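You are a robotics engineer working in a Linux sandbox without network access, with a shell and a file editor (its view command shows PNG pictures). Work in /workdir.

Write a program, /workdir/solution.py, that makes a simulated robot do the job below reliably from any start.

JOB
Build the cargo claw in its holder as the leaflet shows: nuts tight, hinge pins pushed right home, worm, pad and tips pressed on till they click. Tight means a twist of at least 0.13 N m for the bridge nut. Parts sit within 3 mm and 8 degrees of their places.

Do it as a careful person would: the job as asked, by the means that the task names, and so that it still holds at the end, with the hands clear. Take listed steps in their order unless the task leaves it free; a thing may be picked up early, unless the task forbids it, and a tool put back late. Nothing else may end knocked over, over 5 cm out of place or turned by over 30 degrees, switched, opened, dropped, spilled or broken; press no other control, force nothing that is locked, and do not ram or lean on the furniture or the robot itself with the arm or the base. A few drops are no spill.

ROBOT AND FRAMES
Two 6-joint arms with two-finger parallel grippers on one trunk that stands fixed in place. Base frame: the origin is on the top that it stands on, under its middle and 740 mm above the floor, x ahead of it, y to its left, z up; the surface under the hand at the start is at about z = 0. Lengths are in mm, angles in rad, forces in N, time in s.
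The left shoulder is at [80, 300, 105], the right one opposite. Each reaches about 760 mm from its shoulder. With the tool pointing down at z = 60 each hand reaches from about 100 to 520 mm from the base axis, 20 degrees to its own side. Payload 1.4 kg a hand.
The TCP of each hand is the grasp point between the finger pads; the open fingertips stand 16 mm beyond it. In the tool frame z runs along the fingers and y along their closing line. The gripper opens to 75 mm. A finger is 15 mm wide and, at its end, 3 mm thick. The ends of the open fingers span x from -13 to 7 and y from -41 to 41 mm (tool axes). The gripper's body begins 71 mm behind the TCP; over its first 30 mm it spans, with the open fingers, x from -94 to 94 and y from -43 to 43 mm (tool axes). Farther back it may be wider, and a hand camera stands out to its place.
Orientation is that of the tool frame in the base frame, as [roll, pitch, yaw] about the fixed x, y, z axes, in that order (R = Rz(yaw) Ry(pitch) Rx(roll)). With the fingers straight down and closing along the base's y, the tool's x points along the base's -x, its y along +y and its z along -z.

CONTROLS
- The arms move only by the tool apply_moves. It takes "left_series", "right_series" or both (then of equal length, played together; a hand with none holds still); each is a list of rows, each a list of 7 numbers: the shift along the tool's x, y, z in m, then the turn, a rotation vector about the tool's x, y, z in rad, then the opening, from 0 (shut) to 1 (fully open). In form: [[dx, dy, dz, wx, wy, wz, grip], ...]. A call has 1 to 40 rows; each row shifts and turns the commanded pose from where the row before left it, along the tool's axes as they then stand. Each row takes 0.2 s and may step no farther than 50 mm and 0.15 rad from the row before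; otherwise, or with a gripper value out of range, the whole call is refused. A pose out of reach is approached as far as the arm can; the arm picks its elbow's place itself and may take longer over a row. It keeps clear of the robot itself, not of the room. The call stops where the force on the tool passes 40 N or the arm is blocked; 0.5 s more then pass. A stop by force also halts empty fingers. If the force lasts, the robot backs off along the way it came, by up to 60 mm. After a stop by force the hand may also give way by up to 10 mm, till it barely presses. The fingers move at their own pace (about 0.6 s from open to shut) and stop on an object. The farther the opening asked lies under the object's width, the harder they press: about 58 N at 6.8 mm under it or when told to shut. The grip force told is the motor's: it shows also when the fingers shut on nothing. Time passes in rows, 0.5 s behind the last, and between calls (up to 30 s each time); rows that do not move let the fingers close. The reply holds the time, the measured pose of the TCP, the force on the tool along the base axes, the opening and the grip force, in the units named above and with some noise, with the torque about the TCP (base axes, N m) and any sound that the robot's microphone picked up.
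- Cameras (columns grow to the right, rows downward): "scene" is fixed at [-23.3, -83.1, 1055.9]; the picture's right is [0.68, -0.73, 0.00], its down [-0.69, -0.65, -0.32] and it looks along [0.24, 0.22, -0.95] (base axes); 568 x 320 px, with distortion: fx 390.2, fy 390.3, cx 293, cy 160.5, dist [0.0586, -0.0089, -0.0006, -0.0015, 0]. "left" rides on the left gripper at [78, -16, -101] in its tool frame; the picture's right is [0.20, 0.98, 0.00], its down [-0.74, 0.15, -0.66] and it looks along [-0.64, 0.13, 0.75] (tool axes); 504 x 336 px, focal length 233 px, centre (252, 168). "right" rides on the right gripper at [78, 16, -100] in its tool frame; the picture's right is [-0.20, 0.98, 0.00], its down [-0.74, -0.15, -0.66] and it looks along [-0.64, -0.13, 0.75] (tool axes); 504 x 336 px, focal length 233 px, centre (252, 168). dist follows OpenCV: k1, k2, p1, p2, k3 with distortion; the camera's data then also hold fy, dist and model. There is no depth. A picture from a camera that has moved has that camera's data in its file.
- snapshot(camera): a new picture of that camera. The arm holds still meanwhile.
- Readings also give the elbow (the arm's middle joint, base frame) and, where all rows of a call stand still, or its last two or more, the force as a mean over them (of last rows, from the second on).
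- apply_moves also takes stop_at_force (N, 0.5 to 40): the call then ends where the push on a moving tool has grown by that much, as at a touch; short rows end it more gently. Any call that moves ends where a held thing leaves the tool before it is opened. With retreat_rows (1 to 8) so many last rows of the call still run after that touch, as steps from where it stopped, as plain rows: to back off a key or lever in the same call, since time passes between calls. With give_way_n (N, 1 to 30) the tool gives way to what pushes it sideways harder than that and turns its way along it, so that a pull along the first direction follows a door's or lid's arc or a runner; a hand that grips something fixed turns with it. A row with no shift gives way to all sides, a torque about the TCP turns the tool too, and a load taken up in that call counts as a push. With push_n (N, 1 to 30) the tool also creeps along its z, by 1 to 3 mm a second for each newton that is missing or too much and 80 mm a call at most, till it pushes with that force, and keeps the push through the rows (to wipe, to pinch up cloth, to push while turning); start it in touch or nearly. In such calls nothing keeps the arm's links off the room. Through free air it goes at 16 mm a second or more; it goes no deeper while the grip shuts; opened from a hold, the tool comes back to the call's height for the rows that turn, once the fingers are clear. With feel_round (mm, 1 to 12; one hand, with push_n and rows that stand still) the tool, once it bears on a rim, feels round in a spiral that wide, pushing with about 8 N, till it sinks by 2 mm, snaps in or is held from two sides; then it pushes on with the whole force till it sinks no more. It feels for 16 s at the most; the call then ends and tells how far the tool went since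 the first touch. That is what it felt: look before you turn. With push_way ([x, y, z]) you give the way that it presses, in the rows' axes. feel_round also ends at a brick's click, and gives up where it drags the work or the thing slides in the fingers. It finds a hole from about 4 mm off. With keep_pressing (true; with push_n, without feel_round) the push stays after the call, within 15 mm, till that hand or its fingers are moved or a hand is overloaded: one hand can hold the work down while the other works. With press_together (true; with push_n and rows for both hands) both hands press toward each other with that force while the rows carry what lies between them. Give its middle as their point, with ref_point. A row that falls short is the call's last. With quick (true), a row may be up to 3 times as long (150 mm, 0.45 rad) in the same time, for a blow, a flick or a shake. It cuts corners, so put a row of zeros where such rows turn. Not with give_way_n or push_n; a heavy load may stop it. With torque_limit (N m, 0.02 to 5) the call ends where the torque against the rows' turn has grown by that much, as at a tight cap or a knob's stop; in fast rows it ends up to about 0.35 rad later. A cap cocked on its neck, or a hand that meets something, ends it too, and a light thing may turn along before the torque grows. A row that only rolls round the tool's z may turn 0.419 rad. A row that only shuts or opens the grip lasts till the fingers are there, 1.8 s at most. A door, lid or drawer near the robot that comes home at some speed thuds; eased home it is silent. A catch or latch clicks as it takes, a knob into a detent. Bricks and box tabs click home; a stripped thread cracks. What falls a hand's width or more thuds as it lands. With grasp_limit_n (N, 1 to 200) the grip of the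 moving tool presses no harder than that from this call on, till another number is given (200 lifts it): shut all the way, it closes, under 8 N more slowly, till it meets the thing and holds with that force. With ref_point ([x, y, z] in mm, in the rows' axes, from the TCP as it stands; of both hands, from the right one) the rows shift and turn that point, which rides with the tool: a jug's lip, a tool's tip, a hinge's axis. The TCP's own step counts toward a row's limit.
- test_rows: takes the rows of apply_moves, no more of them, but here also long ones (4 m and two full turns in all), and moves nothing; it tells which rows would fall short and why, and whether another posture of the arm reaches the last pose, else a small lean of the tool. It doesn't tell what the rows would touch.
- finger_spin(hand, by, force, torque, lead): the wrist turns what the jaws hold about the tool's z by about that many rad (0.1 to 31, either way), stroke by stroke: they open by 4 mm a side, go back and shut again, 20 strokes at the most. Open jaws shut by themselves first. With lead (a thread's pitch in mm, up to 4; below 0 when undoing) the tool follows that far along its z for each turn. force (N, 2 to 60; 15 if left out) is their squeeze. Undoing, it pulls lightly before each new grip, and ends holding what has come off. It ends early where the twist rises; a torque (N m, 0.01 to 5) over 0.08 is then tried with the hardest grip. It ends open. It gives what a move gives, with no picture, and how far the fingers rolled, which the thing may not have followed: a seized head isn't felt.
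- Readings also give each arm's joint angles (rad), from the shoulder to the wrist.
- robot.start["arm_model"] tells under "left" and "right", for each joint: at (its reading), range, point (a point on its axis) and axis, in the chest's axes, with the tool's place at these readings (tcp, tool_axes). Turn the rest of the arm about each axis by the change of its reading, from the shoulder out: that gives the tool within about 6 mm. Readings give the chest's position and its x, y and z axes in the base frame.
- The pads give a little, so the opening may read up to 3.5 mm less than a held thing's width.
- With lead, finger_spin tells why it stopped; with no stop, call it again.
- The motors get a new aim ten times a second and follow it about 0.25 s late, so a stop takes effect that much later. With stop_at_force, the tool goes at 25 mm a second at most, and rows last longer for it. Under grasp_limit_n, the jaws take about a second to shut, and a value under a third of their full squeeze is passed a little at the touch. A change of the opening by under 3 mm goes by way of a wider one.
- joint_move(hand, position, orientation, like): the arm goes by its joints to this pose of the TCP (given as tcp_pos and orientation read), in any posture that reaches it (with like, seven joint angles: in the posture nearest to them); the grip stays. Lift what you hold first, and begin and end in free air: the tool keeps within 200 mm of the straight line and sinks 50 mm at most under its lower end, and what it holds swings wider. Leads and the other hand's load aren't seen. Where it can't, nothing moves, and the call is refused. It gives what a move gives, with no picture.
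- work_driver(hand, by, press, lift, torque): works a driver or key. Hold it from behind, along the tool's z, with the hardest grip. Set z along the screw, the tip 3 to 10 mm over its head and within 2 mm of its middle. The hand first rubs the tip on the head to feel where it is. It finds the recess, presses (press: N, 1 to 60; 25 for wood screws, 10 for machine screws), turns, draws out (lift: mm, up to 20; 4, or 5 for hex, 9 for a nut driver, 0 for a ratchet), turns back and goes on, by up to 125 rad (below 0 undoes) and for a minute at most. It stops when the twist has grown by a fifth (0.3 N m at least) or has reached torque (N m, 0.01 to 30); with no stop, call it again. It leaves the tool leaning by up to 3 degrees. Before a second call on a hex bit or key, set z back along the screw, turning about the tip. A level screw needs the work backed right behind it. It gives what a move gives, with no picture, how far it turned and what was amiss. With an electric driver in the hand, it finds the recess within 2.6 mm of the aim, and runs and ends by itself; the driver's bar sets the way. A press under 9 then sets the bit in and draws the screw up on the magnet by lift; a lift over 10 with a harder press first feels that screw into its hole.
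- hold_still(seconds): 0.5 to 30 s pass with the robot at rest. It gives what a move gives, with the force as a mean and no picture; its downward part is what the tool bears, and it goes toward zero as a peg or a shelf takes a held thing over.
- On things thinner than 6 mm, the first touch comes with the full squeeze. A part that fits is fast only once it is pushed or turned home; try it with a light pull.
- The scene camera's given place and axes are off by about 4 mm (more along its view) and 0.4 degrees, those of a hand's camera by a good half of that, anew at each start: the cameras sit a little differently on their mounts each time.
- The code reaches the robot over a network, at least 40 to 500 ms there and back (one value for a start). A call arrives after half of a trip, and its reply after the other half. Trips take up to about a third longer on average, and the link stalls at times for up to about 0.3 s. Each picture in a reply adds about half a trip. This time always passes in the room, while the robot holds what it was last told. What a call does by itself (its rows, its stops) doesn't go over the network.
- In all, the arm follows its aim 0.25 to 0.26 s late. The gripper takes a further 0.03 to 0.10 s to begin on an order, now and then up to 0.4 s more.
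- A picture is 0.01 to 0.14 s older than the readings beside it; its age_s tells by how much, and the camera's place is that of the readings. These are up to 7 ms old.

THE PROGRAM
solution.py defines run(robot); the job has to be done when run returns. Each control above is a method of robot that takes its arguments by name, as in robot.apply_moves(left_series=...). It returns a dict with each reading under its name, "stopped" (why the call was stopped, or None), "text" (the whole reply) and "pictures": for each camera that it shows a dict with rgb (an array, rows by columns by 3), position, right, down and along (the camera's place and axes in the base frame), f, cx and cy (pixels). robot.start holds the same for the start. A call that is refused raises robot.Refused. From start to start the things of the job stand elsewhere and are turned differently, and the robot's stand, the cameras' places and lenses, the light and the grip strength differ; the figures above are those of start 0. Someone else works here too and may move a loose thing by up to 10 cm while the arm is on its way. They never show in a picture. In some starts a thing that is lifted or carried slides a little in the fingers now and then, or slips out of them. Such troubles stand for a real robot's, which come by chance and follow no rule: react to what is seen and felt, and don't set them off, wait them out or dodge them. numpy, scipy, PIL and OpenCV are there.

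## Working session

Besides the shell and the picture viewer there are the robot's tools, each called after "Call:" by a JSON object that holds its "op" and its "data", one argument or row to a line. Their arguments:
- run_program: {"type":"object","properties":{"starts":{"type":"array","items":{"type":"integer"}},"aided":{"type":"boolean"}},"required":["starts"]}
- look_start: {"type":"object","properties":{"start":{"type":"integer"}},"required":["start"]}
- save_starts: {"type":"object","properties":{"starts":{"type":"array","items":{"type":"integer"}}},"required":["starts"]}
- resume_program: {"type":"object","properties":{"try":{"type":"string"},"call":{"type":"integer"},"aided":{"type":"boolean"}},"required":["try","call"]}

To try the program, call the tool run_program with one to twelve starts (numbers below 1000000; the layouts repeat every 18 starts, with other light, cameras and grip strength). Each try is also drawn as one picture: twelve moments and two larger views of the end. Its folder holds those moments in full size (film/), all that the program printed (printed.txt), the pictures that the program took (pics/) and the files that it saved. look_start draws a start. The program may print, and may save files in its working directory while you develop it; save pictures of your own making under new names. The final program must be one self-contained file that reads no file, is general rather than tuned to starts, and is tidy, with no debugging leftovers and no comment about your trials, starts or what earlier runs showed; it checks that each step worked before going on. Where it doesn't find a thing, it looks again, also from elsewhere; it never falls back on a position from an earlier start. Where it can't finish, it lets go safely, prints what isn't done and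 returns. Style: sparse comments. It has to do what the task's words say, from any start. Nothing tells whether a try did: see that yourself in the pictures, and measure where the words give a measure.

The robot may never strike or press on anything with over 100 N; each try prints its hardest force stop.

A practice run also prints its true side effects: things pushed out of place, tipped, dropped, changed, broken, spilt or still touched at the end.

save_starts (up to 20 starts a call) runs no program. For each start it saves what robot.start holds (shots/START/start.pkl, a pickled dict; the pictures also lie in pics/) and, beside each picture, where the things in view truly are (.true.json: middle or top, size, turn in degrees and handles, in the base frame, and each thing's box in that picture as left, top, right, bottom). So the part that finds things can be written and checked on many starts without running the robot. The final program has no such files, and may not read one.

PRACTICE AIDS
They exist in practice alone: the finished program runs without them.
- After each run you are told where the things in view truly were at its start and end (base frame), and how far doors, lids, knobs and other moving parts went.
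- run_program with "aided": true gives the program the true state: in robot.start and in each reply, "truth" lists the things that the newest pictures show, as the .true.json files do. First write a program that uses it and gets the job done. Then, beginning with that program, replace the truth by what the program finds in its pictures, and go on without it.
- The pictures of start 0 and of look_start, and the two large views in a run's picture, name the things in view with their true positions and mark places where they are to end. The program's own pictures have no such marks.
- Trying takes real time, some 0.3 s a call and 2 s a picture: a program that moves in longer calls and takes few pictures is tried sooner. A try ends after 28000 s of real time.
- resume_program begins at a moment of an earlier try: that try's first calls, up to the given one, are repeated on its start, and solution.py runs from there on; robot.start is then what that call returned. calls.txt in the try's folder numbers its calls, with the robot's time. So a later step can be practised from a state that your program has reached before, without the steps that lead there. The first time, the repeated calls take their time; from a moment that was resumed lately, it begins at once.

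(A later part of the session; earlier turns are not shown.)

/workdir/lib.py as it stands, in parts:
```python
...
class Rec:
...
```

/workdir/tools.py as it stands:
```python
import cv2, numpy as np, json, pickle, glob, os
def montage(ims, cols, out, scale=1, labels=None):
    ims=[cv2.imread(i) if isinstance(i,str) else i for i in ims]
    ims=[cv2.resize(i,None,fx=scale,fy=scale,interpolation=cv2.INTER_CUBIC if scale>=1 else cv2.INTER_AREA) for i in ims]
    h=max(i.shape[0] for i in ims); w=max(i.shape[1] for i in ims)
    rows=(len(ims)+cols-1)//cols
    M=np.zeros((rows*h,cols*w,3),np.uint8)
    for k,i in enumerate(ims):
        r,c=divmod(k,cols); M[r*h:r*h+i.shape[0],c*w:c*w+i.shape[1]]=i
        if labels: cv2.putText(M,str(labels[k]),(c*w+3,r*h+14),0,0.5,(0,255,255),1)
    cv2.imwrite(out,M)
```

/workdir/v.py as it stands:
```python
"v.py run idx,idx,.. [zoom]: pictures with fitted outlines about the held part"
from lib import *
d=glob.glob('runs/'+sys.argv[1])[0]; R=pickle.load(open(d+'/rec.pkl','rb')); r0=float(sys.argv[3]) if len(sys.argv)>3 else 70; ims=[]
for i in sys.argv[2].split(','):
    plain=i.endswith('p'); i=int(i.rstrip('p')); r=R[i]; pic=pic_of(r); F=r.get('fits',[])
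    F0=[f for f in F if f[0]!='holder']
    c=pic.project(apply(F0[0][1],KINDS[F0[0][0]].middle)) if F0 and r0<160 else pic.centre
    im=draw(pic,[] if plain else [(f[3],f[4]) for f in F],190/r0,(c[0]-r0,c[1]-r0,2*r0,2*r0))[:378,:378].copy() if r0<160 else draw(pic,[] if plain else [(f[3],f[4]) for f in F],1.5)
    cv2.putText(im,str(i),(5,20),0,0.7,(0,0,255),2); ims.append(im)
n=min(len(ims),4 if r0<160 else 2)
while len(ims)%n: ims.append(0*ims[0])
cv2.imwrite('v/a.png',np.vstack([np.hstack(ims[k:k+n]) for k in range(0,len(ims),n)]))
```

```bash
cd /workdir && cat src/j_hand.py
```

```text
# ---------------------------------------------------------------- picking and placing

GAP, OVER = 2.5, 5
AIMS = np.moveaxis(np.mgrid[-6:6.1:0.25, -6:6.1:0.25], 0, -1)


def passing(offsets, room):
    """The chance that a nose so far off its line gets past a ledge."""
    return 1 / (1 + norm(offsets / room, axis=-1) ** 6)


class Handler(Planner):
    """Takes parts up and brings them into their seats."""

    def go(self, arm, speed, *goals, rest=1):
        """Moves along straight lines through true tool poses."""
        path = np.vstack([arm.line(b, a) for a, b in zip((arm.tool(), *goals), goals)])
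        if arm.link.room(path).min() < -0.03 or not arm.follow(path, speed, None, rest):
            raise Setback("the hand did not get through")

    def leave(self, arm, speed=50):
        """Goes back out of a tight place, the way that the hand came."""
        refuge, arm.refuge = arm.refuge, None
        if refuge is not None:
            reachable = arm.link.room(arm.line(refuge)).min() > -0.03
            self.go(arm, speed, refuge if reachable else arm.tool() @ shift(z=-25), rest=2)

    def in_jaws(self, part, cov):
        """Turns a covariance about the pinch, in the tool's axes, into one of the held part."""
        A = adjoint(inv(part.local()) @ shift(*PINCH))
        cov = A @ cov @ A.T
        if part.kind.round:
            cov[5] = cov[:, 5] = 0
        return cov

    def slide(self, part, mm, deg):
        """Covariance of a slide between the jaws, which goes mostly downward."""
        down = np.r_[part.parent.tool()[2, :3] * [1, 0, 1], 0, 0, 0] * mm
        return self.in_jaws(part, spread([0.6 * mm, 0.1 * mm, 0.6 * mm], [0.2 * deg, deg, 0.2 * deg]) + np.outer(down, down))

    def unsure_grip(self, part):
        """Covariance of a part just grasped; the camera tells least along its line of sight."""
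        ray = np.r_[unit(PINCH - part.parent.lens[:3, 3]) * [1.2, 0, 1.2], 0, 0, 0]
        return self.in_jaws(part, spread([0.5, 0.22, 0.5], [0.6, 1, 0.6]) + np.outer(ray, ray))

    def forget(self, part):
        self.lost = part.centre()
        if part.seat:
            part.seat.part = None
        if part in self.things:
            self.things.remove(part)

    def check_grip(self, arm):
        if arm.held and arm.width < arm.held.width - 5.5:
            part, arm.held = arm.held, None
            self.forget(part)
            raise Setback(f"the {part.kind.name} slipped out")

    def gauge(self, view, parent=None):
        """Measures the holder, and a part in it that the next one goes onto."""
        if view.sees(self.holder, 1):
            view.measure(self.holder, surprise=4.5)
        if parent not in (None, self.holder) and view.sees(parent, 1):
            self.belief.loosen(parent.block, parent.seat.play / 12)
            view.measure(parent, surprise=3.5)

    def sight(self, arm, seat=None, pressed=False):
        """Measures the held part, which may have slid, and what its seat belongs to. False if the part is amiss."""
        self.check_grip(arm)
        view, part, tries = View(arm, self.things), arm.held, []
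        if seat:
            self.gauge(view, seat.parent)
        for handicap, mm, deg in ((0, 0.05, 1.2 if pressed else 0.2), (0.1, 2, 5), (0.14, 5, 12)):
            cov = self.slide(part, mm, deg)
            fit = view.fit(part, cov)
            rise = part.pose()[2, :3] @ (apply(twist(fit.change), part.middle) - part.middle)
            handicap += 0.03 * max(fit.surprise - 2.5, 0) + 0.1 * (rise > 1.5 and not pressed)
            tries.append((fit.score * fit.alike - handicap, cov, fit))
            hidden = tries[0][2].shown < 0.65 * part.shown
            if hidden or tries[-1][0] > part.score - 0.08:
                break
        _, cov, fit = max(tries, key=lambda one: one[0])
        fit.good = fit.alike and fit.score > 0.4
        if fit.good:
            self.belief.loosen(part.block, cov)
            view.take(fit)
            part.score, part.shown = fit.score, part.shown or fit.shown
        show(view, [(part, fit)] + FITS)  #dev
        if fit is not tries[0][2]: log("    slid", fit.good, fit.change * [1, 1, 1, 57, 57, 57], [round(t[2].score, 2) for t in tries])  #dev
        if hidden: log("    hidden %.2f %.2f" % (fit.shown, part.shown))  #dev
        return fit.good or hidden

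    def approach(self, move, opening):
        """Brings the open jaws round a part."""
        arm, part = move.arm, move.part
        goal, planned = lambda: part.pose() @ move.hold, part.centre()
        self.travel(arm, arm.joints_for(moved(goal(), move.out)), opening)
        doubt = part.seat.play / 12 if part.seat else lying(part.kind, part.pose(), 1, 1.5)
        self.belief.loosen(part.block, doubt)
        view = self.look(arm)
        fit = view.measure(part, surprise=8) if part in self.things else None
        if fit: show(view, [(part, fit)])  #dev
        if not part.seat and not (fit and fit.good):
            self.forget(part)
            view.study()
            raise Setback(f"the {part.kind.name} is not where it was")
        arm.refuge = moved(goal(), move.out)
        way = arm.line(goal(), arm.refuge)
        if norm(part.centre() - planned) > 8 or not self.terrain(arm, part).around(arm, way, hand_points(opening - 2)[::2]).all():
            arm.refuge = None
            raise Setback(f"the {part.kind.name} has to be reached another way")
        self.go(arm, 45, arm.refuge, moved(goal(), unit(move.out)), rest=2)
        view = View(arm, self.things)
        self.gauge(view)
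        self.belief.loosen(part.block, doubt / 4)
        fit = view.measure(part, surprise=9)
        show(view, [(part, fit)])  #dev
        if not fit.good and not part.seat:
            raise Setback(f"the {part.kind.name} was lost from sight")
        weight = leeway(UP, 1.7, 1.5, 2, 6 if part.kind.round else 2.5)
        arm.settle(goal(), PINCH, weight, 4)
        if norm(weight @ arm.error(goal(), PINCH)) > 3:
            raise Setback(f"the jaws did not get round the {part.kind.name}")

    def grasp(self, move):
        arm, part, opening = move.arm, move.part, move.width + WIDE
        self.approach(move, opening)
        error = untwist(inv(arm.tool() @ shift(*PINCH)) @ part.pose() @ move.hold @ shift(*PINCH))
        log("  closing", error * [1, 1, 1, 57, 57, 57], tell(self, part))  #dev
        arm.shut()
        log("  closed", arm.width, arm.squeeze, arm.force)  #dev
        if not -5 < arm.width - move.width < 2:
            arm.wait(3, max(opening, arm.width + WIDE))
            raise Setback(f"the jaws missed the {part.kind.name}")
        part.grip = shift(*PINCH) @ twist(error * [1, 0, 1, 0, 1, 0]) @ shift(*-PINCH) @ inv(move.hold)
        part.width, arm.held, arm.refuge = move.width, part, moved(arm.tool(), self.lift(part))
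        self.regard(arm)

    def regard(self, arm):
        """Starts afresh from the pose in which the held part was grasped."""
        part = arm.held
        part.put(arm, part.grip, 1e-8 * np.eye(6))
        part.score, part.shown, part.exit = 0.65, 0, None
        self.belief.loosen(part.block, self.unsure_grip(part))

    def pick(self, move):
        self.grasp(move)
        self.leave(move.arm, 45)
        self.sight(move.arm)

    def target(self, part, seat, turn, back, aside=(0, 0)):
        """The tool's pose that has the held part so far back from its seat, and so far off its line."""
        return moved(seat.pose() @ turn, np.r_[aside, -back] @ seat.axes()) @ inv(part.local())

    def offset(self, part, seat):
        """How far the part's nose is off its line, in two directions, and how far it has yet to go."""
        return seat.axes() @ (apply(part.pose(), seat.nose) - apply(seat.pose(), seat.nose)) * [1, 1, -1]

    def offset_change(self, part, seat):
        """The change of that offset per change of the belief."""
        W, G = part.place()
        return (seat.axes() * [[1], [1], [-1]]) @ np.c_[np.eye(3), -skew(apply(W, seat.nose))] @ (G - seat.parent.place()[1])

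    def stance_for(self, arm, seat, terrain):
        part = arm.held
        return self.stances(arm, terrain, part.kind, seat.pose(), seat.turns, inv(part.local())[None], part.width + LOOSE - 2,
                            -seat.way() * (seat.entry + HOVER), 0.02)[0]

    def carry(self, arm, seat):
        """Brings the held part before its seat. Returns the stance for it."""
        part, terrain = arm.held, self.terrain(arm)
        stance = self.stance_for(arm, seat, terrain)
        if np.isinf(stance.cost):
            raise Setback(f"the {part.kind.name} cannot be seated as it is held")
        backs = seat.entry + HOVER + np.arange(0, 50, 5)
        Q = arm.joints_for(np.array([self.target(part, seat, stance.turn, back) for back in backs]))
        Q = Q[np.cumprod(arm.link.room(Q) > 0.01) > 0]
        clear = terrain.around(arm, Q, self.load_points(arm, arm.width))
        k = np.argmax(np.minimum(clear, 10) * np.cumprod(terrain.around(arm, Q, hand_points(arm.width)) > 0))
        log("  carry", "%.1f" % stance.cost, Q[k], backs[k], clear[k], stance.out)  #dev
        self.travel(arm, Q[k])
        if not self.sight(arm, seat) and not self.sight(arm, seat) and seat.parent:
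            raise Setback(f"the {part.kind.name} cannot be made out in the hand")
        arm.refuge = self.target(part, seat, stance.turn, backs[k])
        return stance

    def chances(self, part, seat, room, misses):
        """For each of the aims, how likely it is to get the nose past a ledge that it has missed at some offsets."""
        H = self.offset_change(part, seat)[:2]
        doubt = H @ self.belief.P @ H.T + 0.4 ** 2 * np.eye(2)
        hole = (1 + ((AIMS @ inv(doubt)) * AIMS).sum(-1) / 4) ** -3
        for miss in misses:
            hole *= 1 - 0.85 * passing(AIMS - miss, room)
        chance = cv2.filter2D(hole, -1, passing(AIMS, room), borderType=cv2.BORDER_CONSTANT)
        return chance * np.exp(-(AIMS ** 2).sum(-1) / 24)

    def align(self, arm, seat, turn, ledge, misses):
        """Holds the nose just short of a ledge, where it has a good chance to pass. False if it stays far off."""
        part, nose = arm.held, apply(arm.held.local(), seat.nose)
        weight = leeway(seat.way(), 1, 1.2, 1.3, 6 if part.kind.round else 1)
        weight[:3, :3] = seat.axes() / np.r_[np.clip(ledge.room / 2.5, 0.35, 1), 1.2][:, None]
        for k in range(7):
            if k in (1 if misses else 0, 4):
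                self.sight(arm, seat)
            chance, offset = self.chances(part, seat, ledge.room, [miss - ledge.centre for miss in misses]), self.offset(part, seat)
            aim, off = AIMS.reshape(-1, 2)[chance.argmax()] + ledge.centre, norm(AIMS + ledge.centre - offset[:2], axis=2)
            goal = self.target(part, seat, turn, ledge.depth + GAP, aim)
            log("    align", offset, aim, "%.2f" % (chance.flat[off.argmin()] / chance.max()), np.degrees(arm.error(goal, nose)[3:]), arm.force)  #dev
            ready = abs(offset[2] - ledge.depth - GAP) < 1.5 + 0.15 * k and norm((weight @ arm.error(goal, nose))[3:]) < 1.1 + 0.2 * k
            if ready and chance.flat[off.argmin()] > (0.88 - 0.04 * k) * chance.max():
                return True
            arm.nudge(goal, nose, weight)
        return norm(self.offset(part, seat)[:2] - aim) < 4

    def press(self, arm, seat, turn, ledge):
        """Moves the held part on until it clicks, bears on something or is deep enough to sink by itself."""
        part, forces = arm.held, list(seat.presses)
        nose, left = apply(part.local(), seat.nose), lambda: self.offset(part, seat)[2]
        step = max(left() - ledge.depth, 0) + OVER
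        free = arm.advance(seat.way(), nose, step) > step - 2.5
        for _ in range(12):
            self.check_grip(arm)
            offset = self.offset(part, seat)
            log("  pressed", free, offset, arm.force, arm.clicks)  #dev
            if seat.clicks and arm.clicks or seat.sinks and offset[2] < 1.5:
                return True
            if offset[2] < -5:
                break
            if free and offset[2] > 1.5:
                step = min(offset[2] + (not seat.sinks), 9)
                centre = next((ahead.centre for ahead in seat.ledges if ahead.depth < offset[2]), 0)
                aside = np.where((ledge.room < 2) & (offset[2] < ledge.depth), offset[:2], centre)
                self.go(arm, 25, self.target(part, seat, turn, offset[2] - step, aside))
                free = offset[2] - left() > step - 2
            elif forces and (forces[0] == seat.presses[0] or offset[2] < seat.gate.depth - 1.5):
                arm.push(forces[0] * seat.way(), nose)
                free = offset[2] - left() > 1.5
                forces = forces[not free:]
            else:
                break
        return False

    def bearing(self, part, seat):
        """Works out which ledge has stopped the nose, and learns from that. Returns None if it passed them all."""
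        H, accounts, room = self.offset_change(part, seat), [], np.array([5.0, 5.0])
        for ledge in [*seat.ledges, None]:
            mean, sd = np.array([0, 0, ledge.depth if ledge else -seat.sinks]), np.r_[np.hypot(room / 2, 0.35), 0.5]
            doubt, gap = H @ self.belief.P @ H.T + np.diag(sd ** 2), mean - self.offset(part, seat)
            accounts.append((gap @ np.linalg.solve(doubt, gap) + np.log(np.linalg.det(doubt)), ledge, mean, sd))
            room = np.minimum(room, ledge.room + abs(ledge.centre) if ledge else 0)
        misfit, ledge, mean, sd = min(accounts, key=lambda account: account[0])
        sd *= max(1, misfit / 20)
        log("  bearing", self.offset(part, seat), np.sqrt(np.diag(H @ self.belief.P @ H.T)), np.round([a[0] for a in accounts], 1), tell(self, part))  #dev
        for k in range(3 if ledge else 2):
            self.belief.learn(H[k], mean[k] - self.offset(part, seat)[k], sd[k])
        log("  learnt", self.offset(part, seat))  #dev
        return ledge

    def insert(self, arm, seat, turn):
        """Gets the held part into its seat, by sight and by what each touch tells."""
        part, arm.clicks = arm.held, 0
        for _ in range(3):
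            ledge, misses, start = seat.gate, [], arm.refuge
            if ledge is not seat.ledges[0]:
                start = self.target(part, seat, turn, seat.entry + GAP + 2, ledge.centre)
                self.go(arm, 35, start)
                arm.settle(start, apply(part.local(), seat.nose), leeway(seat.way(), 1.2, 3, 2, 2))
            self.go(arm, 35, start, self.target(part, seat, turn, ledge.depth + GAP + 0.5, ledge.centre), rest=2)
            for _ in range(6):
                if not self.align(arm, seat, turn, ledge, misses):
                    break
                log("  aligned %.0f" % self.robot.clock, len(misses), self.offset(part, seat), tell(self, part))  #dev
                if self.press(arm, seat, turn, ledge):
                    return
                self.sight(arm, seat, True)
                stop, offset = self.bearing(part, seat), self.offset(part, seat)
                if arm.clicks if seat.clicks else not stop and offset[2] < 2.2 + 0.3 * len(misses):
                    return
                if stop and stop is not ledge:
                    misses = []
                ledge = stop or (ledge if seat.clicks else Ledge(offset[2], np.array([3.0, 3.0]), np.zeros(2)))
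                misses.append(offset[:2])
            arm.relax()
            self.go(arm, 30, arm.refuge, rest=0)
            arm.sync(arm.aim)
            self.belief.loosen(part.block, self.unsure_grip(part))
            self.sight(arm, seat, True)
        raise Setback(f"the {part.kind.name} does not go in")

    def set_down(self, arm, seat, turn):
        part = arm.held
        goal, nose = self.target(part, seat, turn, 4), apply(part.local(), seat.nose)
        self.go(arm, 35, arm.refuge, goal)
        arm.settle(goal, nose, leeway(UP, 5, 2, 1.5, 8))
        for _ in range(3):
            step = max(self.offset(part, seat)[2], 0) + 4
            if arm.advance(-UP, nose, step) < step - 2:
                break
        log("  down", self.offset(part, seat), arm.force)  #dev

    def check_seated(self, view, part, seat):
        """A part that is seen to stand short of its seat counts as loose again."""
        way = np.r_[part.pose()[:3, :3].T @ seat.way(), 0, 0, 0]
        home, short = view.fit(part), view.fit(part, np.outer(way, way) * 6 ** 2)
        log("  check", "%.2f %.2f %.1f" % (home.score, short.score, -short.change @ way))  #dev
        if not seat.clicks and short.alike and -short.change @ way > 2.2 and short.score > max(home.score + 0.12, 0.5):
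            part.put(None, part.pose() @ twist(short.change), spread(1, 1))
            seat.part, part.seat, part.exit = None, None, -seat.way() * (seat.entry + seat.sinks + short.change @ way + HOVER)
            raise Setback(f"the {part.kind.name} is not home")

    def release(self, arm, seat, stance):
        """Lets go of a seated part, and looks whether it stays."""
        part = arm.held
        arm.relax()
        W = part.pose()
        arm.wait(2, part.width + LOOSE)
        arm.held, arm.refuge = None, moved(arm.tool(), stance.out)
        if seat.parent:
            part.put(seat.parent, moved(seat.T, -seat.sinks * UP), seat.play)
            seat.part, part.seat = part, seat
        else:
            T = moved(seat.T @ stance.turn, (W - seat.T)[:3, 3] * [1, 1, 0])
            part.put(None, T, lying(part.kind, T, 3, 4))
        self.leave(arm)
        view = View(arm, self.things)
        self.gauge(view)
        if seat.parent:
            self.check_seated(view, part, seat)
        view.measure(part, surprise=3.5 if seat.parent else 6)
        show(view, FITS[::-1])  #dev
        log("  released %.0f" % self.robot.clock, part.kind.name, FITS[-1][1].good, self.belief.x[part.block] * [1, 1, 1, 57, 57, 57], tell(self, part))  #dev

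    def place(self, arm, seat):
        stance = self.carry(arm, seat)
        if seat.parent:
            self.insert(arm, seat, stance.turn)
        else:
            self.set_down(arm, seat, stance.turn)
        self.release(arm, seat, stance)
```

```bash
cd /workdir && cat src/k_job.py
```

```text
# ---------------------------------------------------------------- the job

NUT_HOME, PITCH, TIGHT, STROKE = 88.2, 0.8, 0.25, 8
SNAP = (6.5, 10, 15, 22)
TIME_ALLOWED = 6000


class Job(Handler):
    def __init__(self, robot):
        super().__init__(robot)
        self.shunned, self.lost, self.done = [], None, []

    def find(self, kind):
        enough = lambda: len(self.all(kind)) >= kind.count
        if self.lost is not None:
            self.look_round(self.lost * [1, 1, 0], (280, 330), done=enough)
        if not enough():
            self.seen[:] = False
            self.search(self.holder.centre() if self.lost is None else self.lost, enough, 12)
        self.lost = None
        if not self.loose(kind):
            raise Setback(f"no {kind.name} was found")

    def transfer(self, move):
        log("MOVE %.0f" % self.robot.clock, move.seat.kind.name, move.arm.name, "%.1f" % move.cost, move.part.centre().round(), "->", move.seat.pose()[:3, 3].round(), "lean %.0f" % angle(move.hold[:3, 2], -UP), apply(move.hold, PINCH), move.out)  #dev
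        # A stance that fails stays on this list.
        self.shunned.append((move.arm.name, move.part.pose() @ move.hold, 6))
        self.pick(move)
        self.shunned[-1] = move.arm.name, move.put, 2
        self.place(move.arm, move.seat)
        self.shunned.pop()

    def put_down(self, arm):
        """Stands the held part on bare table."""
        self.check_grip(arm)
        terrain, spots = self.terrain(arm), sum(self.spots(arm.held.kind), [])
        cost = lambda spot: self.stance_for(arm, spot, terrain).cost + norm(spot.T[:3, 3] - arm.tool()[:3, 3]) / 100
        if np.isinf(cost(spot := min(spots, key=cost))):
            self.regard(arm)
            spot = min(spots, key=cost)
        self.place(arm, spot)

    def free_hands(self):
        for arm in self.arms:
            if arm.refuge is not None:
                arm.relax()
                if not arm.held and arm.squeeze > 5:
                    arm.wait(3, max(arm.width, NUT.widths[0]) + 8)
                self.leave(arm, 35)
            if arm.held:
                self.put_down(arm)

    def attempt(self, step, tries):
        """Repeats a step until it succeeds, with free hands for each new try."""
        for _ in range(tries):
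            try:
                self.free_hands()
                return step()
            except (Setback, self.robot.Refused) as setback:
                log("SETBACK %.0f" % self.robot.clock, setback)  #dev
                trouble = str(setback)
            if max(arm.clock for arm in self.arms) > TIME_ALLOWED:
                break
        raise Setback(trouble)

    def fill_one(self, seats):
        empty, kind = [seat for seat in seats if not seat.part], seats[0].kind
        if not empty:
            return
        self.find(kind)
        parts = self.loose(kind)
        part, seat = self.next_pair(parts, empty) if len(empty) > 1 else (parts[0], empty[0])
        move = self.plan(part, seat)
        if move.cost > 12 and (detour := self.relay(part, seat)).cost < move.cost:
            self.transfer(detour)
            move = self.plan(part, seat)
        if move is NO_MOVE:
            self.look_round(part.centre(), (260, 200))
            raise Setback(f"the {kind.name} cannot be reached")
        self.transfer(move)

    def fill(self, seats):
        while not all(seat.part for seat in seats):
            self.attempt(lambda: self.fill_one(seats), 6)
            checkpoint(self)  #dev
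        self.done.append(seats[0].kind.name)
        return [seat.part for seat in seats]

    def widest_sweep(self, nut):
        """The move that takes hold of a nut on its stud, and the turns that the hand can make from there."""
        turns, choices = frame(spin(2, rad(np.arange(0, -720, -STROKE)))), []
        points, home = hand_points(NUT.widths[0] + 10)[::2], moved(nut.pose(), UP * (NUT_HOME - nut.local()[2, 3]))
        for arm in self.hands:
            terrain = self.terrain(arm, nut)
            for grip, cost in zip(NUT.grips, NUT.costs):
                ease = np.max([self.ease(arm, terrain, moved(home @ turns @ grip, UP * rise), points) for rise in (0, 25)], 0)
                for _, run in itertools.groupby(range(len(turns)), lambda k: ease[k] < 3):
                    run = list(run)[1:-1]
                    if len(run) > 4 and ease[run[0]] < 3:
                        move = Move(30 / len(run) + cost + ease[run].mean() / 2, arm, nut, None, turns[run[0]] @ grip, NUT.widths[0], 20 * UP, None)
                        choices.append((move, turns[:len(run)]))
        if not choices:
            raise Setback("the nut cannot be reached")
        return min(choices, key=lambda choice: choice[0].cost)

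    def stroke(self, arm, poses, free):
        """Turns a gripped nut through tool poses, after so many free steps one by one until it is tight.
        Returns the number of steps made."""
        reached = int(np.clip(free, 0, len(poses) - 1))
        if reached and not arm.sweep(poses[:reached + 1], -2.5 * UP, PINCH):
            return int(np.argmin([norm(rotvec(arm.tool()[:3, :3].T @ T[:3, :3])) for T in poses]))
        while reached < len(poses) - 1 and arm.moment[2] < TIGHT and arm.width > NUT.widths[0] - 4:
            reached += 1
            arm.sweep(poses[reached:reached + 1], -2.5 * UP, PINCH)
            log("  twisted", reached, arm.moment)  #dev
        return reached

    def tighten(self, nut):
        """Screws a nut down, stroke by stroke, until the twist shows it to be tight."""
        move, turns = self.widest_sweep(nut)
        arm, opening = move.arm, move.width + 10
        log("TIGHTEN %.0f" % self.robot.clock, arm.name, "lean %.0f" % angle(move.hold[:3, 2], -UP), STROKE * len(turns))  #dev
        self.approach(move, opening)
        for count in range(3600 // (STROKE * len(turns))):
            left = nut.origin[2, 3] - NUT_HOME
            free = (left - 0.1) / PITCH * 360 / STROKE
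            arm.shut(30 if free > len(turns) else 200)
            if abs(arm.width - move.width + 1) > 3:
                raise Setback("the jaws missed the nut")
            reached = self.stroke(arm, nut.pose() @ turns @ move.hold, free)
            tight = arm.moment[2] > TIGHT
            log("  stroke %.0f" % self.robot.clock, "%.2f" % left, reached, arm.moment, arm.force, arm.width, arm.squeeze, tell(self, nut))  #dev
            nut.origin = moved(nut.origin, -UP * min(PITCH * STROKE * reached / 360, left))
            if tight:
                arm.relax()
            arm.wait(2, opening)
            if tight:
                arm.refuge = moved(arm.tool(), move.out)
                self.leave(arm)
                view = View(arm, self.things)  #dev
                log("  tight", tell(self, nut))  #dev
                if left > 1.5:
                    raise Setback("the nut binds before it is down")
                return
            arm.sweep(nut.pose() @ turns[reached::-1] @ move.hold, 0 * UP, PINCH)
            if count % 4 == 0:
                self.gauge(View(arm, self.things))
            arm.settle(nut.pose() @ move.hold, PINCH, leeway(UP, 1.8, 1.6, 3, 8), 2)
        raise Setback("the nut does not get tight")

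    def build_drive(self):
        holder, snug = self.holder, spread(0.15, [0.2, 0.2, 0.01])
        servo, = self.fill([Seat(SERVO, holder, shift(z=26.65), [(8, 0.75, 0.9)], (3,), sinks=12,
                                 play=spread([0.4, 0.45, 0.1], [0.15, 0.15, 0.7]))])
        worm, = self.fill([Seat(WORM, servo, shift(z=37.5), [(6.5, 1.3, 1.3)], SNAP, True, play=snug)])
        self.fill([Seat(BUSH, worm, shift(z=21.4), [(10.6, 1.3, 1.3)], play=snug)])
        bridge, = self.fill([Seat(BRIDGE, holder, shift(z=77), [(21.65, 1.3, 1.3), (7.1, 3, 3)])])
        for nut in self.fill([Seat(NUT, holder, shift(x, 0, 93), [(5.65, 1.3, 1.3)], play=snug) for x in (-STUD, STUD)]):
            self.attempt(lambda: self.tighten(nut), 4)
        self.done.append("tightening")
        self.fill([Seat(PAD, bridge, shift(z=11.65), [(6.35, 1.3, 1.3)], SNAP, True, play=snug)])

    def build_fingers(self):
        holder, hinge = self.holder, adjoint(shift(z=HINGE[2] - 51.6))
        play = hinge @ spread([0.5, 0.25, 0.15], [0.4, 1.3, 0.6]) @ hinge.T
        ledges = [(45.5, 3.5, 4, 1.2), (28.5, 3, 3, 1.2), (22, 3, 0.7, 1.2), (5.9, 1, 3)]
        fingers = self.fill([Seat(FINGER, holder, clevis @ shift(HINGE[0], 0, 51.6), ledges, (3,), play=play)
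                             for clevis in CLEVISES])
        rolls = np.array([turn @ turn_x(deg) for turn in PIN.turns for deg in (0, -4, 4, -6.5, 6.5)])
        self.fill([Seat(PIN, holder, clevis @ shift(HINGE[0], -12.9, HINGE[2]) @ turn_z(90), [(23.2, 1.4, 1.2), (16.3, 3, 3)],
                        (5, 10, 15), way=(1, 0, 0), nose=(23.2, 0, 0), turns=rolls, play=spread(0.4, [3, 2, 2])) for clevis in CLEVISES])
        self.fill([Seat(TIP, finger, shift(4.9, 0, 89.8), [(11.2, 1, 1)], SNAP, True) for finger in fingers])

    def finish(self):
        """Lets go of whatever is held, and takes the hands away."""
        try:
            self.attempt(lambda: self.use(None), 4)
        except Setback as trouble:
            print("The hands could not be cleared:", trouble)


def run(robot):
    job = Job(robot)
    try:
        job.wake()
        job.attempt(job.survey, 2)
        job.build_drive()
        job.build_fingers()
        print("The claw is built.")
    except Setback as trouble:
        steps = ["servo", "worm", "bush", "bridge", "nut", "tightening", "pad", "finger", "pin", "tip"]
        print(f"Stopped: {trouble}. Not done: {', '.join(step for step in steps if step not in job.done)}.")
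    job.finish()
```

```bash
cd /workdir && cat lg; for s in 11 14 7 15 13 1 3; do echo "== $s"; grep -E "^SETBACK|^FAILED|^CRASH|CAPPED|NOTE" runs/018_start$s/log.txt | grep -v "heard: \(snap\|click\)" | cut -c1-170 | head -24; done
```

```text
#!/bin/bash
# lg run from [n] [extra-exclude]
f=$(ls -d runs/$1)/log.txt
sed -n "/$2/,\$p" $f | grep -v -E "^search|^  travel${4:+|$4}" | sed -E "s/np.float64//g; s/array//g; s/([0-9]\.[0-9])[0-9]+/\1/g; s/[][(),']/ /g; s/ +/ /g; s/-0\. /0 /g; s/([0-9])\. /\1 /g" | cut -c1-${W:-170} | head -${3:-60}
== 11
SETBACK 249 there is no free way
SETBACK 532 the bridge does not go in
SETBACK 1358 the finger was lost from sight
SETBACK 1365 the finger is not where it was
SETBACK 1487 the pin cannot be seated as it is held
SETBACK 1620 the pin cannot be seated as it is held
SETBACK 1881 the pin does not go in
SETBACK 1883 the pin cannot be seated as it is held
SETBACK 1883 the pin cannot be seated as it is held
SETBACK 1883 the pin cannot be seated as it is held
FAILED the pin cannot be seated as it is held
FAILED pin the pin cannot be seated as it is held
SETBACK 1883 the pin cannot be seated as it is held
SETBACK 1883 the pin cannot be seated as it is held
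SETBACK 1883 the pin cannot be seated as it is held
SETBACK 1883 the pin cannot be seated as it is held
FAILED the pin cannot be seated as it is held
FAILED tip the pin cannot be seated as it is held
SETBACK 1883 the pin cannot be seated as it is held
SETBACK 1883 the pin cannot be seated as it is held
SETBACK 1883 the pin cannot be seated as it is held
SETBACK 1883 the pin cannot be seated as it is held
FAILED the pin cannot be seated as it is held
== 14
SETBACK 291 the bush cannot be reached
SETBACK 1427 the pin cannot be seated as it is held
    NOTE right ['stopped in row 4 (right hand): the arm was blocked; the commanded pose is now the measured one']
    NOTE right ['stopped in row 7 (right hand): the arm was blocked; the commanded pose is now the measured one']
SETBACK 1684 the pin is not where it was
== 7
SETBACK 1246 the pin cannot be seated as it is held
    NOTE right ['stopped in row 4 (right hand): the arm was blocked (hand on something outside); the commanded pose is now the measured one']
    NOTE right ['stopped in row 7 (right hand): the arm was blocked (hand on something outside); the commanded pose is now the measured one']
    NOTE right ['stopped in row 7 (right hand): the arm was blocked (hand on something outside); the commanded pose is now the measured one']
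    NOTE right ['stopped in row 7 (right hand): the arm was blocked (hand on something outside); the commanded pose is now the measured one']
    NOTE right ['stopped in row 4 (right hand): the arm was blocked (hand on something outside); the commanded pose is now the measured one']
    NOTE right ['stopped in row 4 (right hand): the arm was blocked (hand on something outside); the commanded pose is now the measured one']
    NOTE right ['stopped in row 7 (right hand): the arm was blocked (hand on something outside); the commanded pose is now the measured one']
== 15
SETBACK 1214 the finger cannot be made out in the hand
SETBACK 1388 the finger cannot be made out in the hand
SETBACK 1608 the pin is not where it was
SETBACK 1649 the pin cannot be reached
SETBACK 1687 the pin cannot be reached
SETBACK 1726 the pin cannot be reached
FAILED the pin cannot be reached
FAILED pin the pin cannot be reached
== 13
    NOTE left ['heard: pop']
    NOTE right ['stopped in row 4 (right hand): the arm was blocked (hand on something outside); the commanded pose is now the measured one']
    NOTE right ['stopped in row 7 (right hand): the arm was blocked (hand on something outside); the commanded pose is now the measured one']
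    NOTE left ['stopped in row 4 (left hand): the arm was blocked; the commanded pose is now the measured one']
    NOTE left ['stopped in row 7 (left hand): the arm was blocked; the commanded pose is now the measured one']
    NOTE right ['stopped in row 4 (right hand): the force on the tool passed its limit at 40 N (the readings are from after the stop); the commanded pose is now the measu
    NOTE right ['stopped in row 1 (right hand): the force on the tool passed its limit at 40 N (the readings are from after the stop); the commanded pose is now the measu
SETBACK 2148 the arm cannot get there
CAPPED
== 1
    NOTE right ['stopped (right hand): the held thing left the tool; the commanded pose is now the measured one']
SETBACK 214 the servo slipped out
SETBACK 283 no servo was found
SETBACK 283 gone
SETBACK 283 gone
FAILED gone
FAILED servo gone
SETBACK 1138 the finger does not go in
SETBACK 1384 the finger does not go in
SETBACK 1597 the finger does not go in
    NOTE right ['stopped in row 13 (right hand): the held thing left the tool; the commanded pose is now the measured one']
SETBACK 1609 the arm was stopped on its way
FAILED the arm was stopped on its way
FAILED finger the arm was stopped on its way
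SETBACK 1609 the finger slipped out
SETBACK 1625 the pin was lost from sight
== 3
    NOTE right ['stopped in row 4 (right hand): the arm was blocked (hand on something outside); the commanded pose is now the measured one']
    NOTE right ['stopped in row 7 (right hand): the arm was blocked (hand on something outside); the commanded pose is now the measured one']
SETBACK 2024 the jaws missed the tip
SETBACK 2035 the tip is not where it was
SETBACK 2052 the tip is not where it was
SETBACK 2092 the tip is not where it was
FAILED the tip is not where it was
FAILED tip the tip is not where it was
```

```bash
cd /workdir && cat src/c_fit.py | head -200
```

```text
# ---------------------------------------------------------------- fitting shapes to pictures

class Picture:
    """One picture of a hand camera, with its colour gradients."""

    def __init__(self, data):
        self.rgb = np.asarray(data["rgb"], np.uint8)
        self.f = float(data["f"])
        self.centre = np.array([data["cx"], data["cy"]], float) - 0.5
        self.size = np.array(self.rgb.shape[1::-1])
        self.smooth = cv2.GaussianBlur(self.rgb.astype(np.float32) @ CHANNELS.T, (0, 0), 0.6)
        gain = (110 / (cv2.blur(self.smooth[..., 0], (9, 9)) + 30))[..., None] ** 0.6 / 32
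        self.gx = cv2.Scharr(self.smooth, -1, 1, 0) * gain
        self.gy = cv2.Scharr(self.smooth, -1, 0, 1) * gain
        self.floor = max(1.2, 1.6 * float(np.median(norm(self.gx[::3, ::3], axis=2))))

    def project(self, X):
        return self.f * X[..., :2] / np.maximum(X[..., 2:], 1e-3) + self.centre

    def rays(self, uv):
        return np.concatenate([(uv - self.centre) / self.f, np.ones(np.shape(uv)[:-1] + (1,))], -1)

    def inside(self, uv, margin=3):
        return ((uv > margin) & (uv < self.size - 1 - margin)).all(-1)

    @cached_property
    def direction_maps(self):
        """Evidence of an edge across each of eight directions."""
        xx, xy, yy = (np.einsum("ijk,ijk->ij", *pair) for pair in itertools.combinations_with_replacement((self.gx, self.gy), 2))
        turns = np.arange(8, dtype=np.float32) * np.float32(np.pi / 4)
        across = [np.sqrt(abs(xx + yy + (xx - yy) * np.cos(a) + 2 * xy * np.sin(a)) / 2) for a in turns]
        excess = [np.maximum(across[k] - across[k - 4] - 0.5 * self.floor, 0) for k in range(8)]
        return [cv2.GaussianBlur(s / (s + 5), (0, 0), 1.0) for s in excess]

    @cached_property
    def tints(self):
        """The tint number of each pixel. The table is the bluest of the large light areas."""
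        rgb = cv2.GaussianBlur(self.rgb.astype(np.float32), (0, 0), 0.7)
        sample = rgb[::4, ::4][rgb[::4, ::4, 1] > min(75, rgb[::4, ::4, 1].mean())] + 1
        warmth = np.log(sample[:, 0] / sample[:, 2])
        mode = np.percentile(warmth, 8, method="nearest")
        for _ in range(3):
            near = abs(warmth - mode) < 0.05
            mode = warmth[near].mean()
        rgb *= np.float32(MATERIALS["table"][0] / np.median(sample[near], axis=0))
        r, g, b = cv2.split(np.log(rgb + 12))
        traits = (r + g + b) / 3, r - b, g - (r + b) / 2
        return np.argmin([np.log(1 + sum(((t - m) / s) ** 2 for t, m, s in zip(traits, mean, sd)) / 5)
                          + float(np.log(sd).sum()) / 4 for mean, sd in TINTS.values()], axis=0)

    def window(self, X, most=900):
        """An even grid of pixels over some points and their surroundings."""
        uv = self.project(X)
        rim = 4 + 0.1 * np.ptp(uv, axis=0).max()
        low, high = (np.clip(end, 0, self.size).astype(int) for end in (uv.min(0) - rim, uv.max(0) + rim + 1))
        step = int(np.sqrt(np.prod(high - low) / most)) + 1
        return np.moveaxis(np.mgrid[low[0]:high[0]:step, low[1]:high[1]:step], 0, -1)


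def grown(mask, by):
    """A mask widened by so many pixels, or narrowed if by is below zero."""
    change = cv2.dilate if by > 0 else cv2.erode
    return change(mask.astype(np.uint8), np.ones((2 * abs(by) + 1,) * 2, np.uint8)) > 0


def first_hits(items, rays):
    """Depth, item number, solid, material and normal of what camera rays meet among (shape, pose) items."""
    n = len(rays)
    depth, item, solid = np.full(n, np.inf), np.full(n, -1), np.zeros(n, int)
    material, normal = np.zeros(n, int), np.zeros((n, 3))
    for k, (shape, T) in enumerate(items):
        d, s, nrm = shape.cast(T, rays)
        m = d < depth
        depth[m], item[m], solid[m], material[m], normal[m] = d[m], k, s[m], shape.material[s[m]], nrm[m]
    return depth, item, solid, material, normal


class Outline:
    """The visible edge points of a shape at a pose, and the edges that the picture has near them."""

    def __init__(self, pic, shape, T, others=(), step=2.5):
        self.pic = pic
        edge, t = shape.edge_points(T, pic.f, step)
        A, B = shape.V[shape.ends[edge, 0]], shape.V[shape.ends[edge, 1]]
        X = A + (B - A) * t[:, None]
        P = apply(T, X)
        uv = pic.project(P)
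        d = pic.project(apply(T, X + (B - A) * 0.01)) - uv
        n = np.c_[-d[:, 1], d[:, 0]] / (norm(d, axis=1)[:, None] + 1e-12)
        keep = np.flatnonzero(pic.inside(uv) & (P[:, 2] > 20))
        edge, t, X, P, uv, n = (a[keep] for a in (edge, t, X, P, uv, n))
        hits = first_hits([(shape, T), *others], pic.rays(np.vstack([uv - 0.5 * n, uv + 0.5 * n])))
        depth, item, solid, material, normal = (a.reshape(2, len(uv), *a.shape[1:]) for a in hits)
        z = P[:, 2]
        own = (item == 0) & (solid == shape.owner[edge]) & (depth < z * 1.04)
        hidden = ((depth < z * 0.985) & ~own).any(0)
        depth = np.minimum(depth, 1e4)
        crease = (normal[0] * normal[1]).sum(1) < 0.85
        differs = material[0] != material[1]
        seen = own.any(0) & ~hidden & (differs | crease | (abs(depth[0] - depth[1]) > 0.05 * z))
        self.edge, self.t, self.X, self.uv, self.n = (a[seen] for a in (edge, t, X, uv, n))
        material = material[:, seen]
        self.rim = (item[0] != item[1])[seen]
        self.weight = np.where(differs[seen], 1.0, 0.6)
        self.change = COLOUR[material[1]] - COLOUR[material[0]]
        sure = np.where(STEADY[material].all(0), 25, 75)
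        self.change[abs(self.change[:, 0]) < sure, 0] = 0
        self.change[norm(self.change, axis=1) < 18] = 0

    def __len__(self):
        return len(self.X)

    def best_shifts(self, reach, count=1):
        """Whole-pixel shifts that lay the outline best on the picture's edges, with their scores."""
        maps, total = self.pic.direction_maps, np.zeros((2 * reach + 1,) * 2, np.float32)
        maps = [cv2.copyMakeBorder(m, *[reach] * 4, cv2.BORDER_CONSTANT, value=0.1) for m in maps]
        way = np.round(np.arctan2(self.n[:, 1], self.n[:, 0]) * 8 / np.pi).astype(int) % 8
        for (u, v), k, w in zip(np.round(self.uv).astype(int), way, self.weight):
            total += np.float32(w) * maps[k][v:v + 2 * reach + 1, u:u + 2 * reach + 1]
        peaks = np.argwhere(total >= cv2.dilate(total, np.ones((7, 7), np.uint8)))
        peaks = peaks[np.argsort(-total[peaks[:, 0], peaks[:, 1]])[:count]]
        return [(np.array([u, v]) - reach, total[v, u] / self.weight.sum()) for v, u in peaks]

    def search(self, reach):
        """Finds the edge candidates along each normal."""
        pic, s = self.pic, np.arange(-reach, reach + 0.1, 0.5)
        at = (self.uv[:, None] + self.n[:, None] * s[None, :, None]).astype(np.float32)
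        gx, gy = (cv2.remap(g, at, None, cv2.INTER_CUBIC, borderMode=cv2.BORDER_CONSTANT) for g in (pic.gx, pic.gy))
        nx, ny = self.n[:, :1, None], self.n[:, 1:, None]
        g = gx * nx + gy * ny
        size, stray = norm(g, axis=2), norm(gy * nx - gx * ny, axis=2)
        e = self.change / (norm(self.change, axis=1)[:, None] + 1e-9)
        g[self.change[:, 0] == 0, :, 0] *= 0.25
        agree = np.einsum("ijk,ik->ij", g, e) / (norm(g, axis=2) + 1e-9)
        gate = np.where(self.change.any(1)[:, None], np.clip((agree + 0.3) / 0.7, 0.03, 1), 1)
        left, mid, right = size[:, :-2], size[:, 1:-1], size[:, 2:]
        strength = np.maximum(mid - 0.8 * stray[:, 1:-1] - 0.7 * pic.floor, 0)
        strength = strength / (strength + 4) * gate[:, 1:-1] * ((mid >= left) & (mid > right))
        offset = s[1:-1] + 0.25 * (left - right) / np.minimum(left - 2 * mid + right, -1e-6)
        top = np.argsort(-strength, axis=1)[:, :4]
        self.strength = np.take_along_axis(strength, top, 1)
        self.offset = np.clip(np.take_along_axis(offset, top, 1), -reach, reach)

    def match(self, T, sigma):
        """Residuals, their weights and their derivatives by a twist of the shape."""
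        P = apply(T, self.X)
        gap = self.offset - ((self.pic.project(P) - self.uv) * self.n).sum(1)[:, None]
        like = self.strength * np.exp(-0.5 * (gap / sigma) ** 2)
        share = like / (like.sum(1)[:, None] + 0.12)
        w = share.sum(1)
        residual = (share * gap).sum(1) / (w + 1e-9)
        g = np.c_[self.n, -(self.n * P[:, :2]).sum(1) / P[:, 2]] * (self.pic.f / P[:, 2:]) @ T[:3, :3]
        return residual, w * self.weight, np.c_[g, np.cross(self.X, g)]


class Fit:
    """A shape's pose in the camera, refined from a prior (T0, cov) by the picture's edges."""

    def __init__(self, pic, shape, T0, cov, others=(), start=None, rounds=(3.0, 1.5), step=2.5, noise=0.8):
        prior = inv(cov)
        self.T = T0 if start is None else start
        self.score, self.count, self.info, self.surprise = 0.0, 0, np.zeros((6, 6)), 0.0
        for wide in rounds:
            line = self.line = Outline(pic, shape, self.T, others, step)
            if len(line) < 6:
                self.score = 0.0
                return
            line.search(2 * wide + 1)
            for sigma in np.geomspace(wide, max(0.7, wide / 2.5), 6):
                r, w, J = line.match(self.T, sigma)
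                self.info = J.T @ (J * w[:, None]) / noise ** 2
                pull = J.T @ (w * r) / noise ** 2 - prior @ untwist(inv(T0) @ self.T)
                self.T = self.T @ twist(np.linalg.solve(self.info + prior, pull))
            self.residual, self.w, _ = line.match(self.T, 0.7)
            self.score, self.count = self.w.sum() / line.weight.sum(), len(line)
        off = untwist(inv(T0) @ self.T)
        self.surprise = float(np.sqrt(off @ prior @ off))
        self.cov = inv(self.info + prior)


def search_fit(pic, shape, T0, cov, others=(), reach=20, tries=2, step=2.5):
    """Like Fit, but first slides the outline over the picture by up to reach pixels."""
    line = Outline(pic, shape, T0, others, 1.6 * step)
    if len(line) < 6:
        return Fit(pic, shape, T0, cov, others, step=step)
    line.search(2)
    J = line.match(T0, 1)[2]
    gain = np.linalg.solve(J.T @ J + inv(cov), J.T @ line.n)
    fits, shifts = [], line.best_shifts(int(reach), tries)
    for d, score in shifts:
        if score > 0.8 * shifts[0][1]:
            fits.append(Fit(pic, shape, T0, cov, others, T0 @ twist(gain @ d), (4.0, 2.5, 1.3), step))
    return max(fits, key=lambda f: f.score - 0.01 * f.surprise)
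```

```bash
cd /workdir && W=200 ./lg 018_start11 "^MOVE 14[0-9][0-9] pin" 50 "nudge|advance|align |crept"; echo; W=200 ./lg 018_start3 "^MOVE 20[0-9][0-9] tip" 24 "advance|align |crept"
```

```text
MOVE 1469 pin right 10.0 114 142 6 -> 369 -45 64 lean 15 -18 0 3.8 0 0 18.0 
 #195 pin:0.7/0.9 
 #196 pin:0.7/1.2 
 closing -1.1 0.8 -0.2 -0.6 0.2 -0.0 true 111 140 6 yaw -110.0 z 0.0 12.0 
 closed 11.0 56.2 -0.4 1.3 2.1 
 #197 pin:0.7/1.7 17.6 -0.2 -1.9 
SETBACK 1487 the pin cannot be seated as it is held
 carry 0.5 1.4 0.5 1.2 1.1 -0.0 -0.1 10 20.0 0 0 18.6 
 #198 pin:0.7/1.9 17.8 -0.1 -1.9 
 down -1.5 1.0 1.4 0.1 -1.4 4.1 
 #199 pin:0.7/0.6 
 released 1503 pin True -0.8 0.4 0 0 0 -0.4 true 122 104 6 yaw -180.0 z 0.0 12.0 
 costs 40.0 2.6 4.0 40.0 6.2 3.9 3.6 2.8 40.0 7.7 40.0 40.0 12.5 2.5 4.0 40.0 
 relay 16.9 10.1 inf inf 13.8 13.8 13.8 14.6 15.1 
 relay 10.8 inf 8.5 7.3 16.1 19.6 18.7 9.3 7.2 14.2 
MOVE 1503 pin right 7.2 127 108 6 -> 165 -155 6 lean 10 -14 0 3.8 0 0 17.7 
 #200 pin:0.8/0.7 
 #201 pin:0.7/1.6 
 closing 0.8 0 0.9 0.1 0.4 0.0 true 122 104 6 yaw -180.0 z 0.0 12.0 
 closed 11.0 55.9 -1.2 -0.4 1.9 
 #202 pin:0.7/2.2 16.1 0.0 1.9 
 carry 2.6 1.0 -0.2 2.1 1.1 -0.1 -1.0 10 20.0 0 0 16.7 
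 #203 pin:0.7/2.1 holder:0.5/3.0 16.2 -0.0 1.7 
 down -1.6 1.8 0.8 -1 -1.7 9.7 
 #204 pin:0.8/0.9 holder:0.5/3.3 
 released 1542 pin True 1.5 1.3 0 0 0 -0.4 true 166 -154 6 yaw -150.0 z 0.0 12.0 
MOVE 1542 pin right 5.7 167 -153 6 -> 369 -45 64 lean 25 -21 0 3.8 0 0 17.8 
 #205 pin:0.8/0.5 
 #206 pin:0.7/0.6 
 closing -0.5 0.5 0.1 0.2 0.1 -0.5 true 166 -154 6 yaw -150.0 z 0.0 12.0 
 closed 10.7 56.0 -0.2 -1.6 1.2 
 #207 pin:0.8/2.1 16.6 0.2 12.3 
 carry 4.4 0.2 0.8 0.8 1.7 -0.4 1.0 38.2 10.0 0 0 18.1 
 #208 pin:0.8/1.6 holder:0.6/6.3! 16.6 0.3 12.2 
 #209 pin:0.8/1.1 holder:0.6/4.9! 16.6 0.3 12.3 
 aligned 1573 0 -0.4 -0.5 26.9 true 388 -62 66 yaw 46.0 z 59.0 73.0 
 pressed True 1.4 -1.4 17.1 0.2 -0.5 -0.1 0
 pressed True 0.9 -1.2 9.5 3 0.3 -0.3 0
 pressed False 1.1 -2.1 2.7 2.7 -0.1 0.3 0
 pressed True 1.5 -1.8 0.4 4.2 -2.7 -0.1 0
 pressed False 2.2 -1.7 -0.0 3.2 -3.9 0.4 0
 pressed False 1.6 -1.3 0.1 8.2 -6.3 1.8 0
 pressed False 2.5 -2.6 0.7 10.8 -10.2 0.8 0
 #210 pin:0.8/1.8 holder:0.6/4.0 16.6 0.2 12.2 
 bearing -0.5 -0.4 -0.1 0.2 1.5 0.2 1757.1 876.5 0.1 true 367 -43 64 yaw 46.0 z 57.0 70.0 
 learnt -0.4 -0.0 -0.2 
 check 0.8 0.8 0.7
 #211 pin:0.8/2.3 holder:0.6/2.6 
 released 1587 pin True -0.4 -0.6 -0.0 -0.7 0.0 2.5 true 368 -43 62 yaw 48.0 z 55.0 70.0 
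CHECKPOINT 1023 1587.4 cpu 174

MOVE 2006 tip right 2.6 344 -228 10 -> 237 -53 141 lean 20 0 0 11 0 0 25.4 
 #238 tip:0.7/0.7 
 #239 tip:0.8/0.8 
 nudge -8 3.8 0 5.1 0 0 -5.9 10.4 1.8 1.9 -3.5 -2.7 
 nudge 0 -7.6 0 0 7.3 3.3 1.7 -5 -2.1 1.7 7.6 5.6 
 closing -0.3 -1 -0.6 0.0 -0.6 0.2 true 344 -228 10 yaw 89.0 z 0.0 20.0 
 closed 0.0 42.6 1 0.6 -0.3 
SETBACK 2024 the jaws missed the tip
MOVE 2027 tip right 2.7 344 -228 10 -> 237 -53 141 lean 20 0 0 11 0 0 25.4 
SETBACK 2035 the tip is not where it was
MOVE 2040 tip right 2.9 271 -300 10 -> 237 -53 141 lean 15 0 0 11 0 0 25.1 
 #242 tip:0.4/5.2! 
SETBACK 2052 the tip is not where it was
MOVE 2079 tip right 2.9 272 -304 10 -> 237 -53 141 lean 15 0 0 11 0 0 25.1 
 #249 tip:0.4/5.1! 
SETBACK 2092 the tip is not where it was
FAILED the tip is not where it was
FAILED tip the tip is not where it was
END 2097.6 250 cpu 236 rss 247
```

```bash
cd /workdir && cat > t10.py <<'E'
from lib import *
R=Rec('runs/018_start3')
for i in range(236,250):
    r=R.rec[i]; print(i,r['h'],r['tag'],round(r['clock']),[(t['centre'],t['yaw'],t['foot_top_z'],t.get('size')) for t in r['truth'] or [] if 'tip' in t['name'] and t['centre'][2]<100])
E
python t10.py; python v.py 018_start3 239,240,242 60; tail -5 runs/018_start3/printed.txt; grep -n "" runs/018_start3/calls.txt | sed -n '/202[0-4]\./p' | cut -c1-200 | head
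```

```text
236 right sight 1989 []
237 right release 2006 []
238 right look 2015 [([344.0, -228.0, 10.0], 89.0, [0.0, 20.0], [15.0, 15.0, 20.0])]
239 right approach 2018 [([344.0, -228.0, 10.0], 89.0, [0.0, 20.0], [15.0, 15.0, 20.0])]
240 right look 2035 []
241 right look 2040 [([273.0, -300.0, 8.0], -178.0, [0.0, 15.0], [15.0, 15.0, 20.0])]
242 right look 2052 [([273.0, -300.0, 8.0], -178.0, [0.0, 15.0], [15.0, 15.0, 20.0])]
243 right look 2056 [([273.0, -300.0, 8.0], -178.0, [0.0, 15.0], [15.0, 15.0, 20.0])]
244 right look 2061 [([273.0, -300.0, 8.0], -178.0, [0.0, 15.0], [15.0, 15.0, 20.0])]
245 right look 2066 [([273.0, -300.0, 8.0], -178.0, [0.0, 15.0], [15.0, 15.0, 20.0])]
246 right look 2070 [([273.0, -300.0, 8.0], -178.0, [0.0, 15.0], [15.0, 15.0, 20.0])]
247 right look 2075 [([273.0, -300.0, 8.0], -178.0, [0.0, 15.0], [15.0, 15.0, 20.0])]
248 right look 2079 [([273.0, -300.0, 8.0], -178.0, [0.0, 15.0], [15.0, 15.0, 20.0])]
249 right look 2092 [([273.0, -300.0, 8.0], -178.0, [0.0, 15.0], [15.0, 15.0, 20.0])]
1154:1154 2021.1 s apply_moves
1155:1155 2022.6 s apply_moves
1156:1156 2024.1 s apply_moves
```

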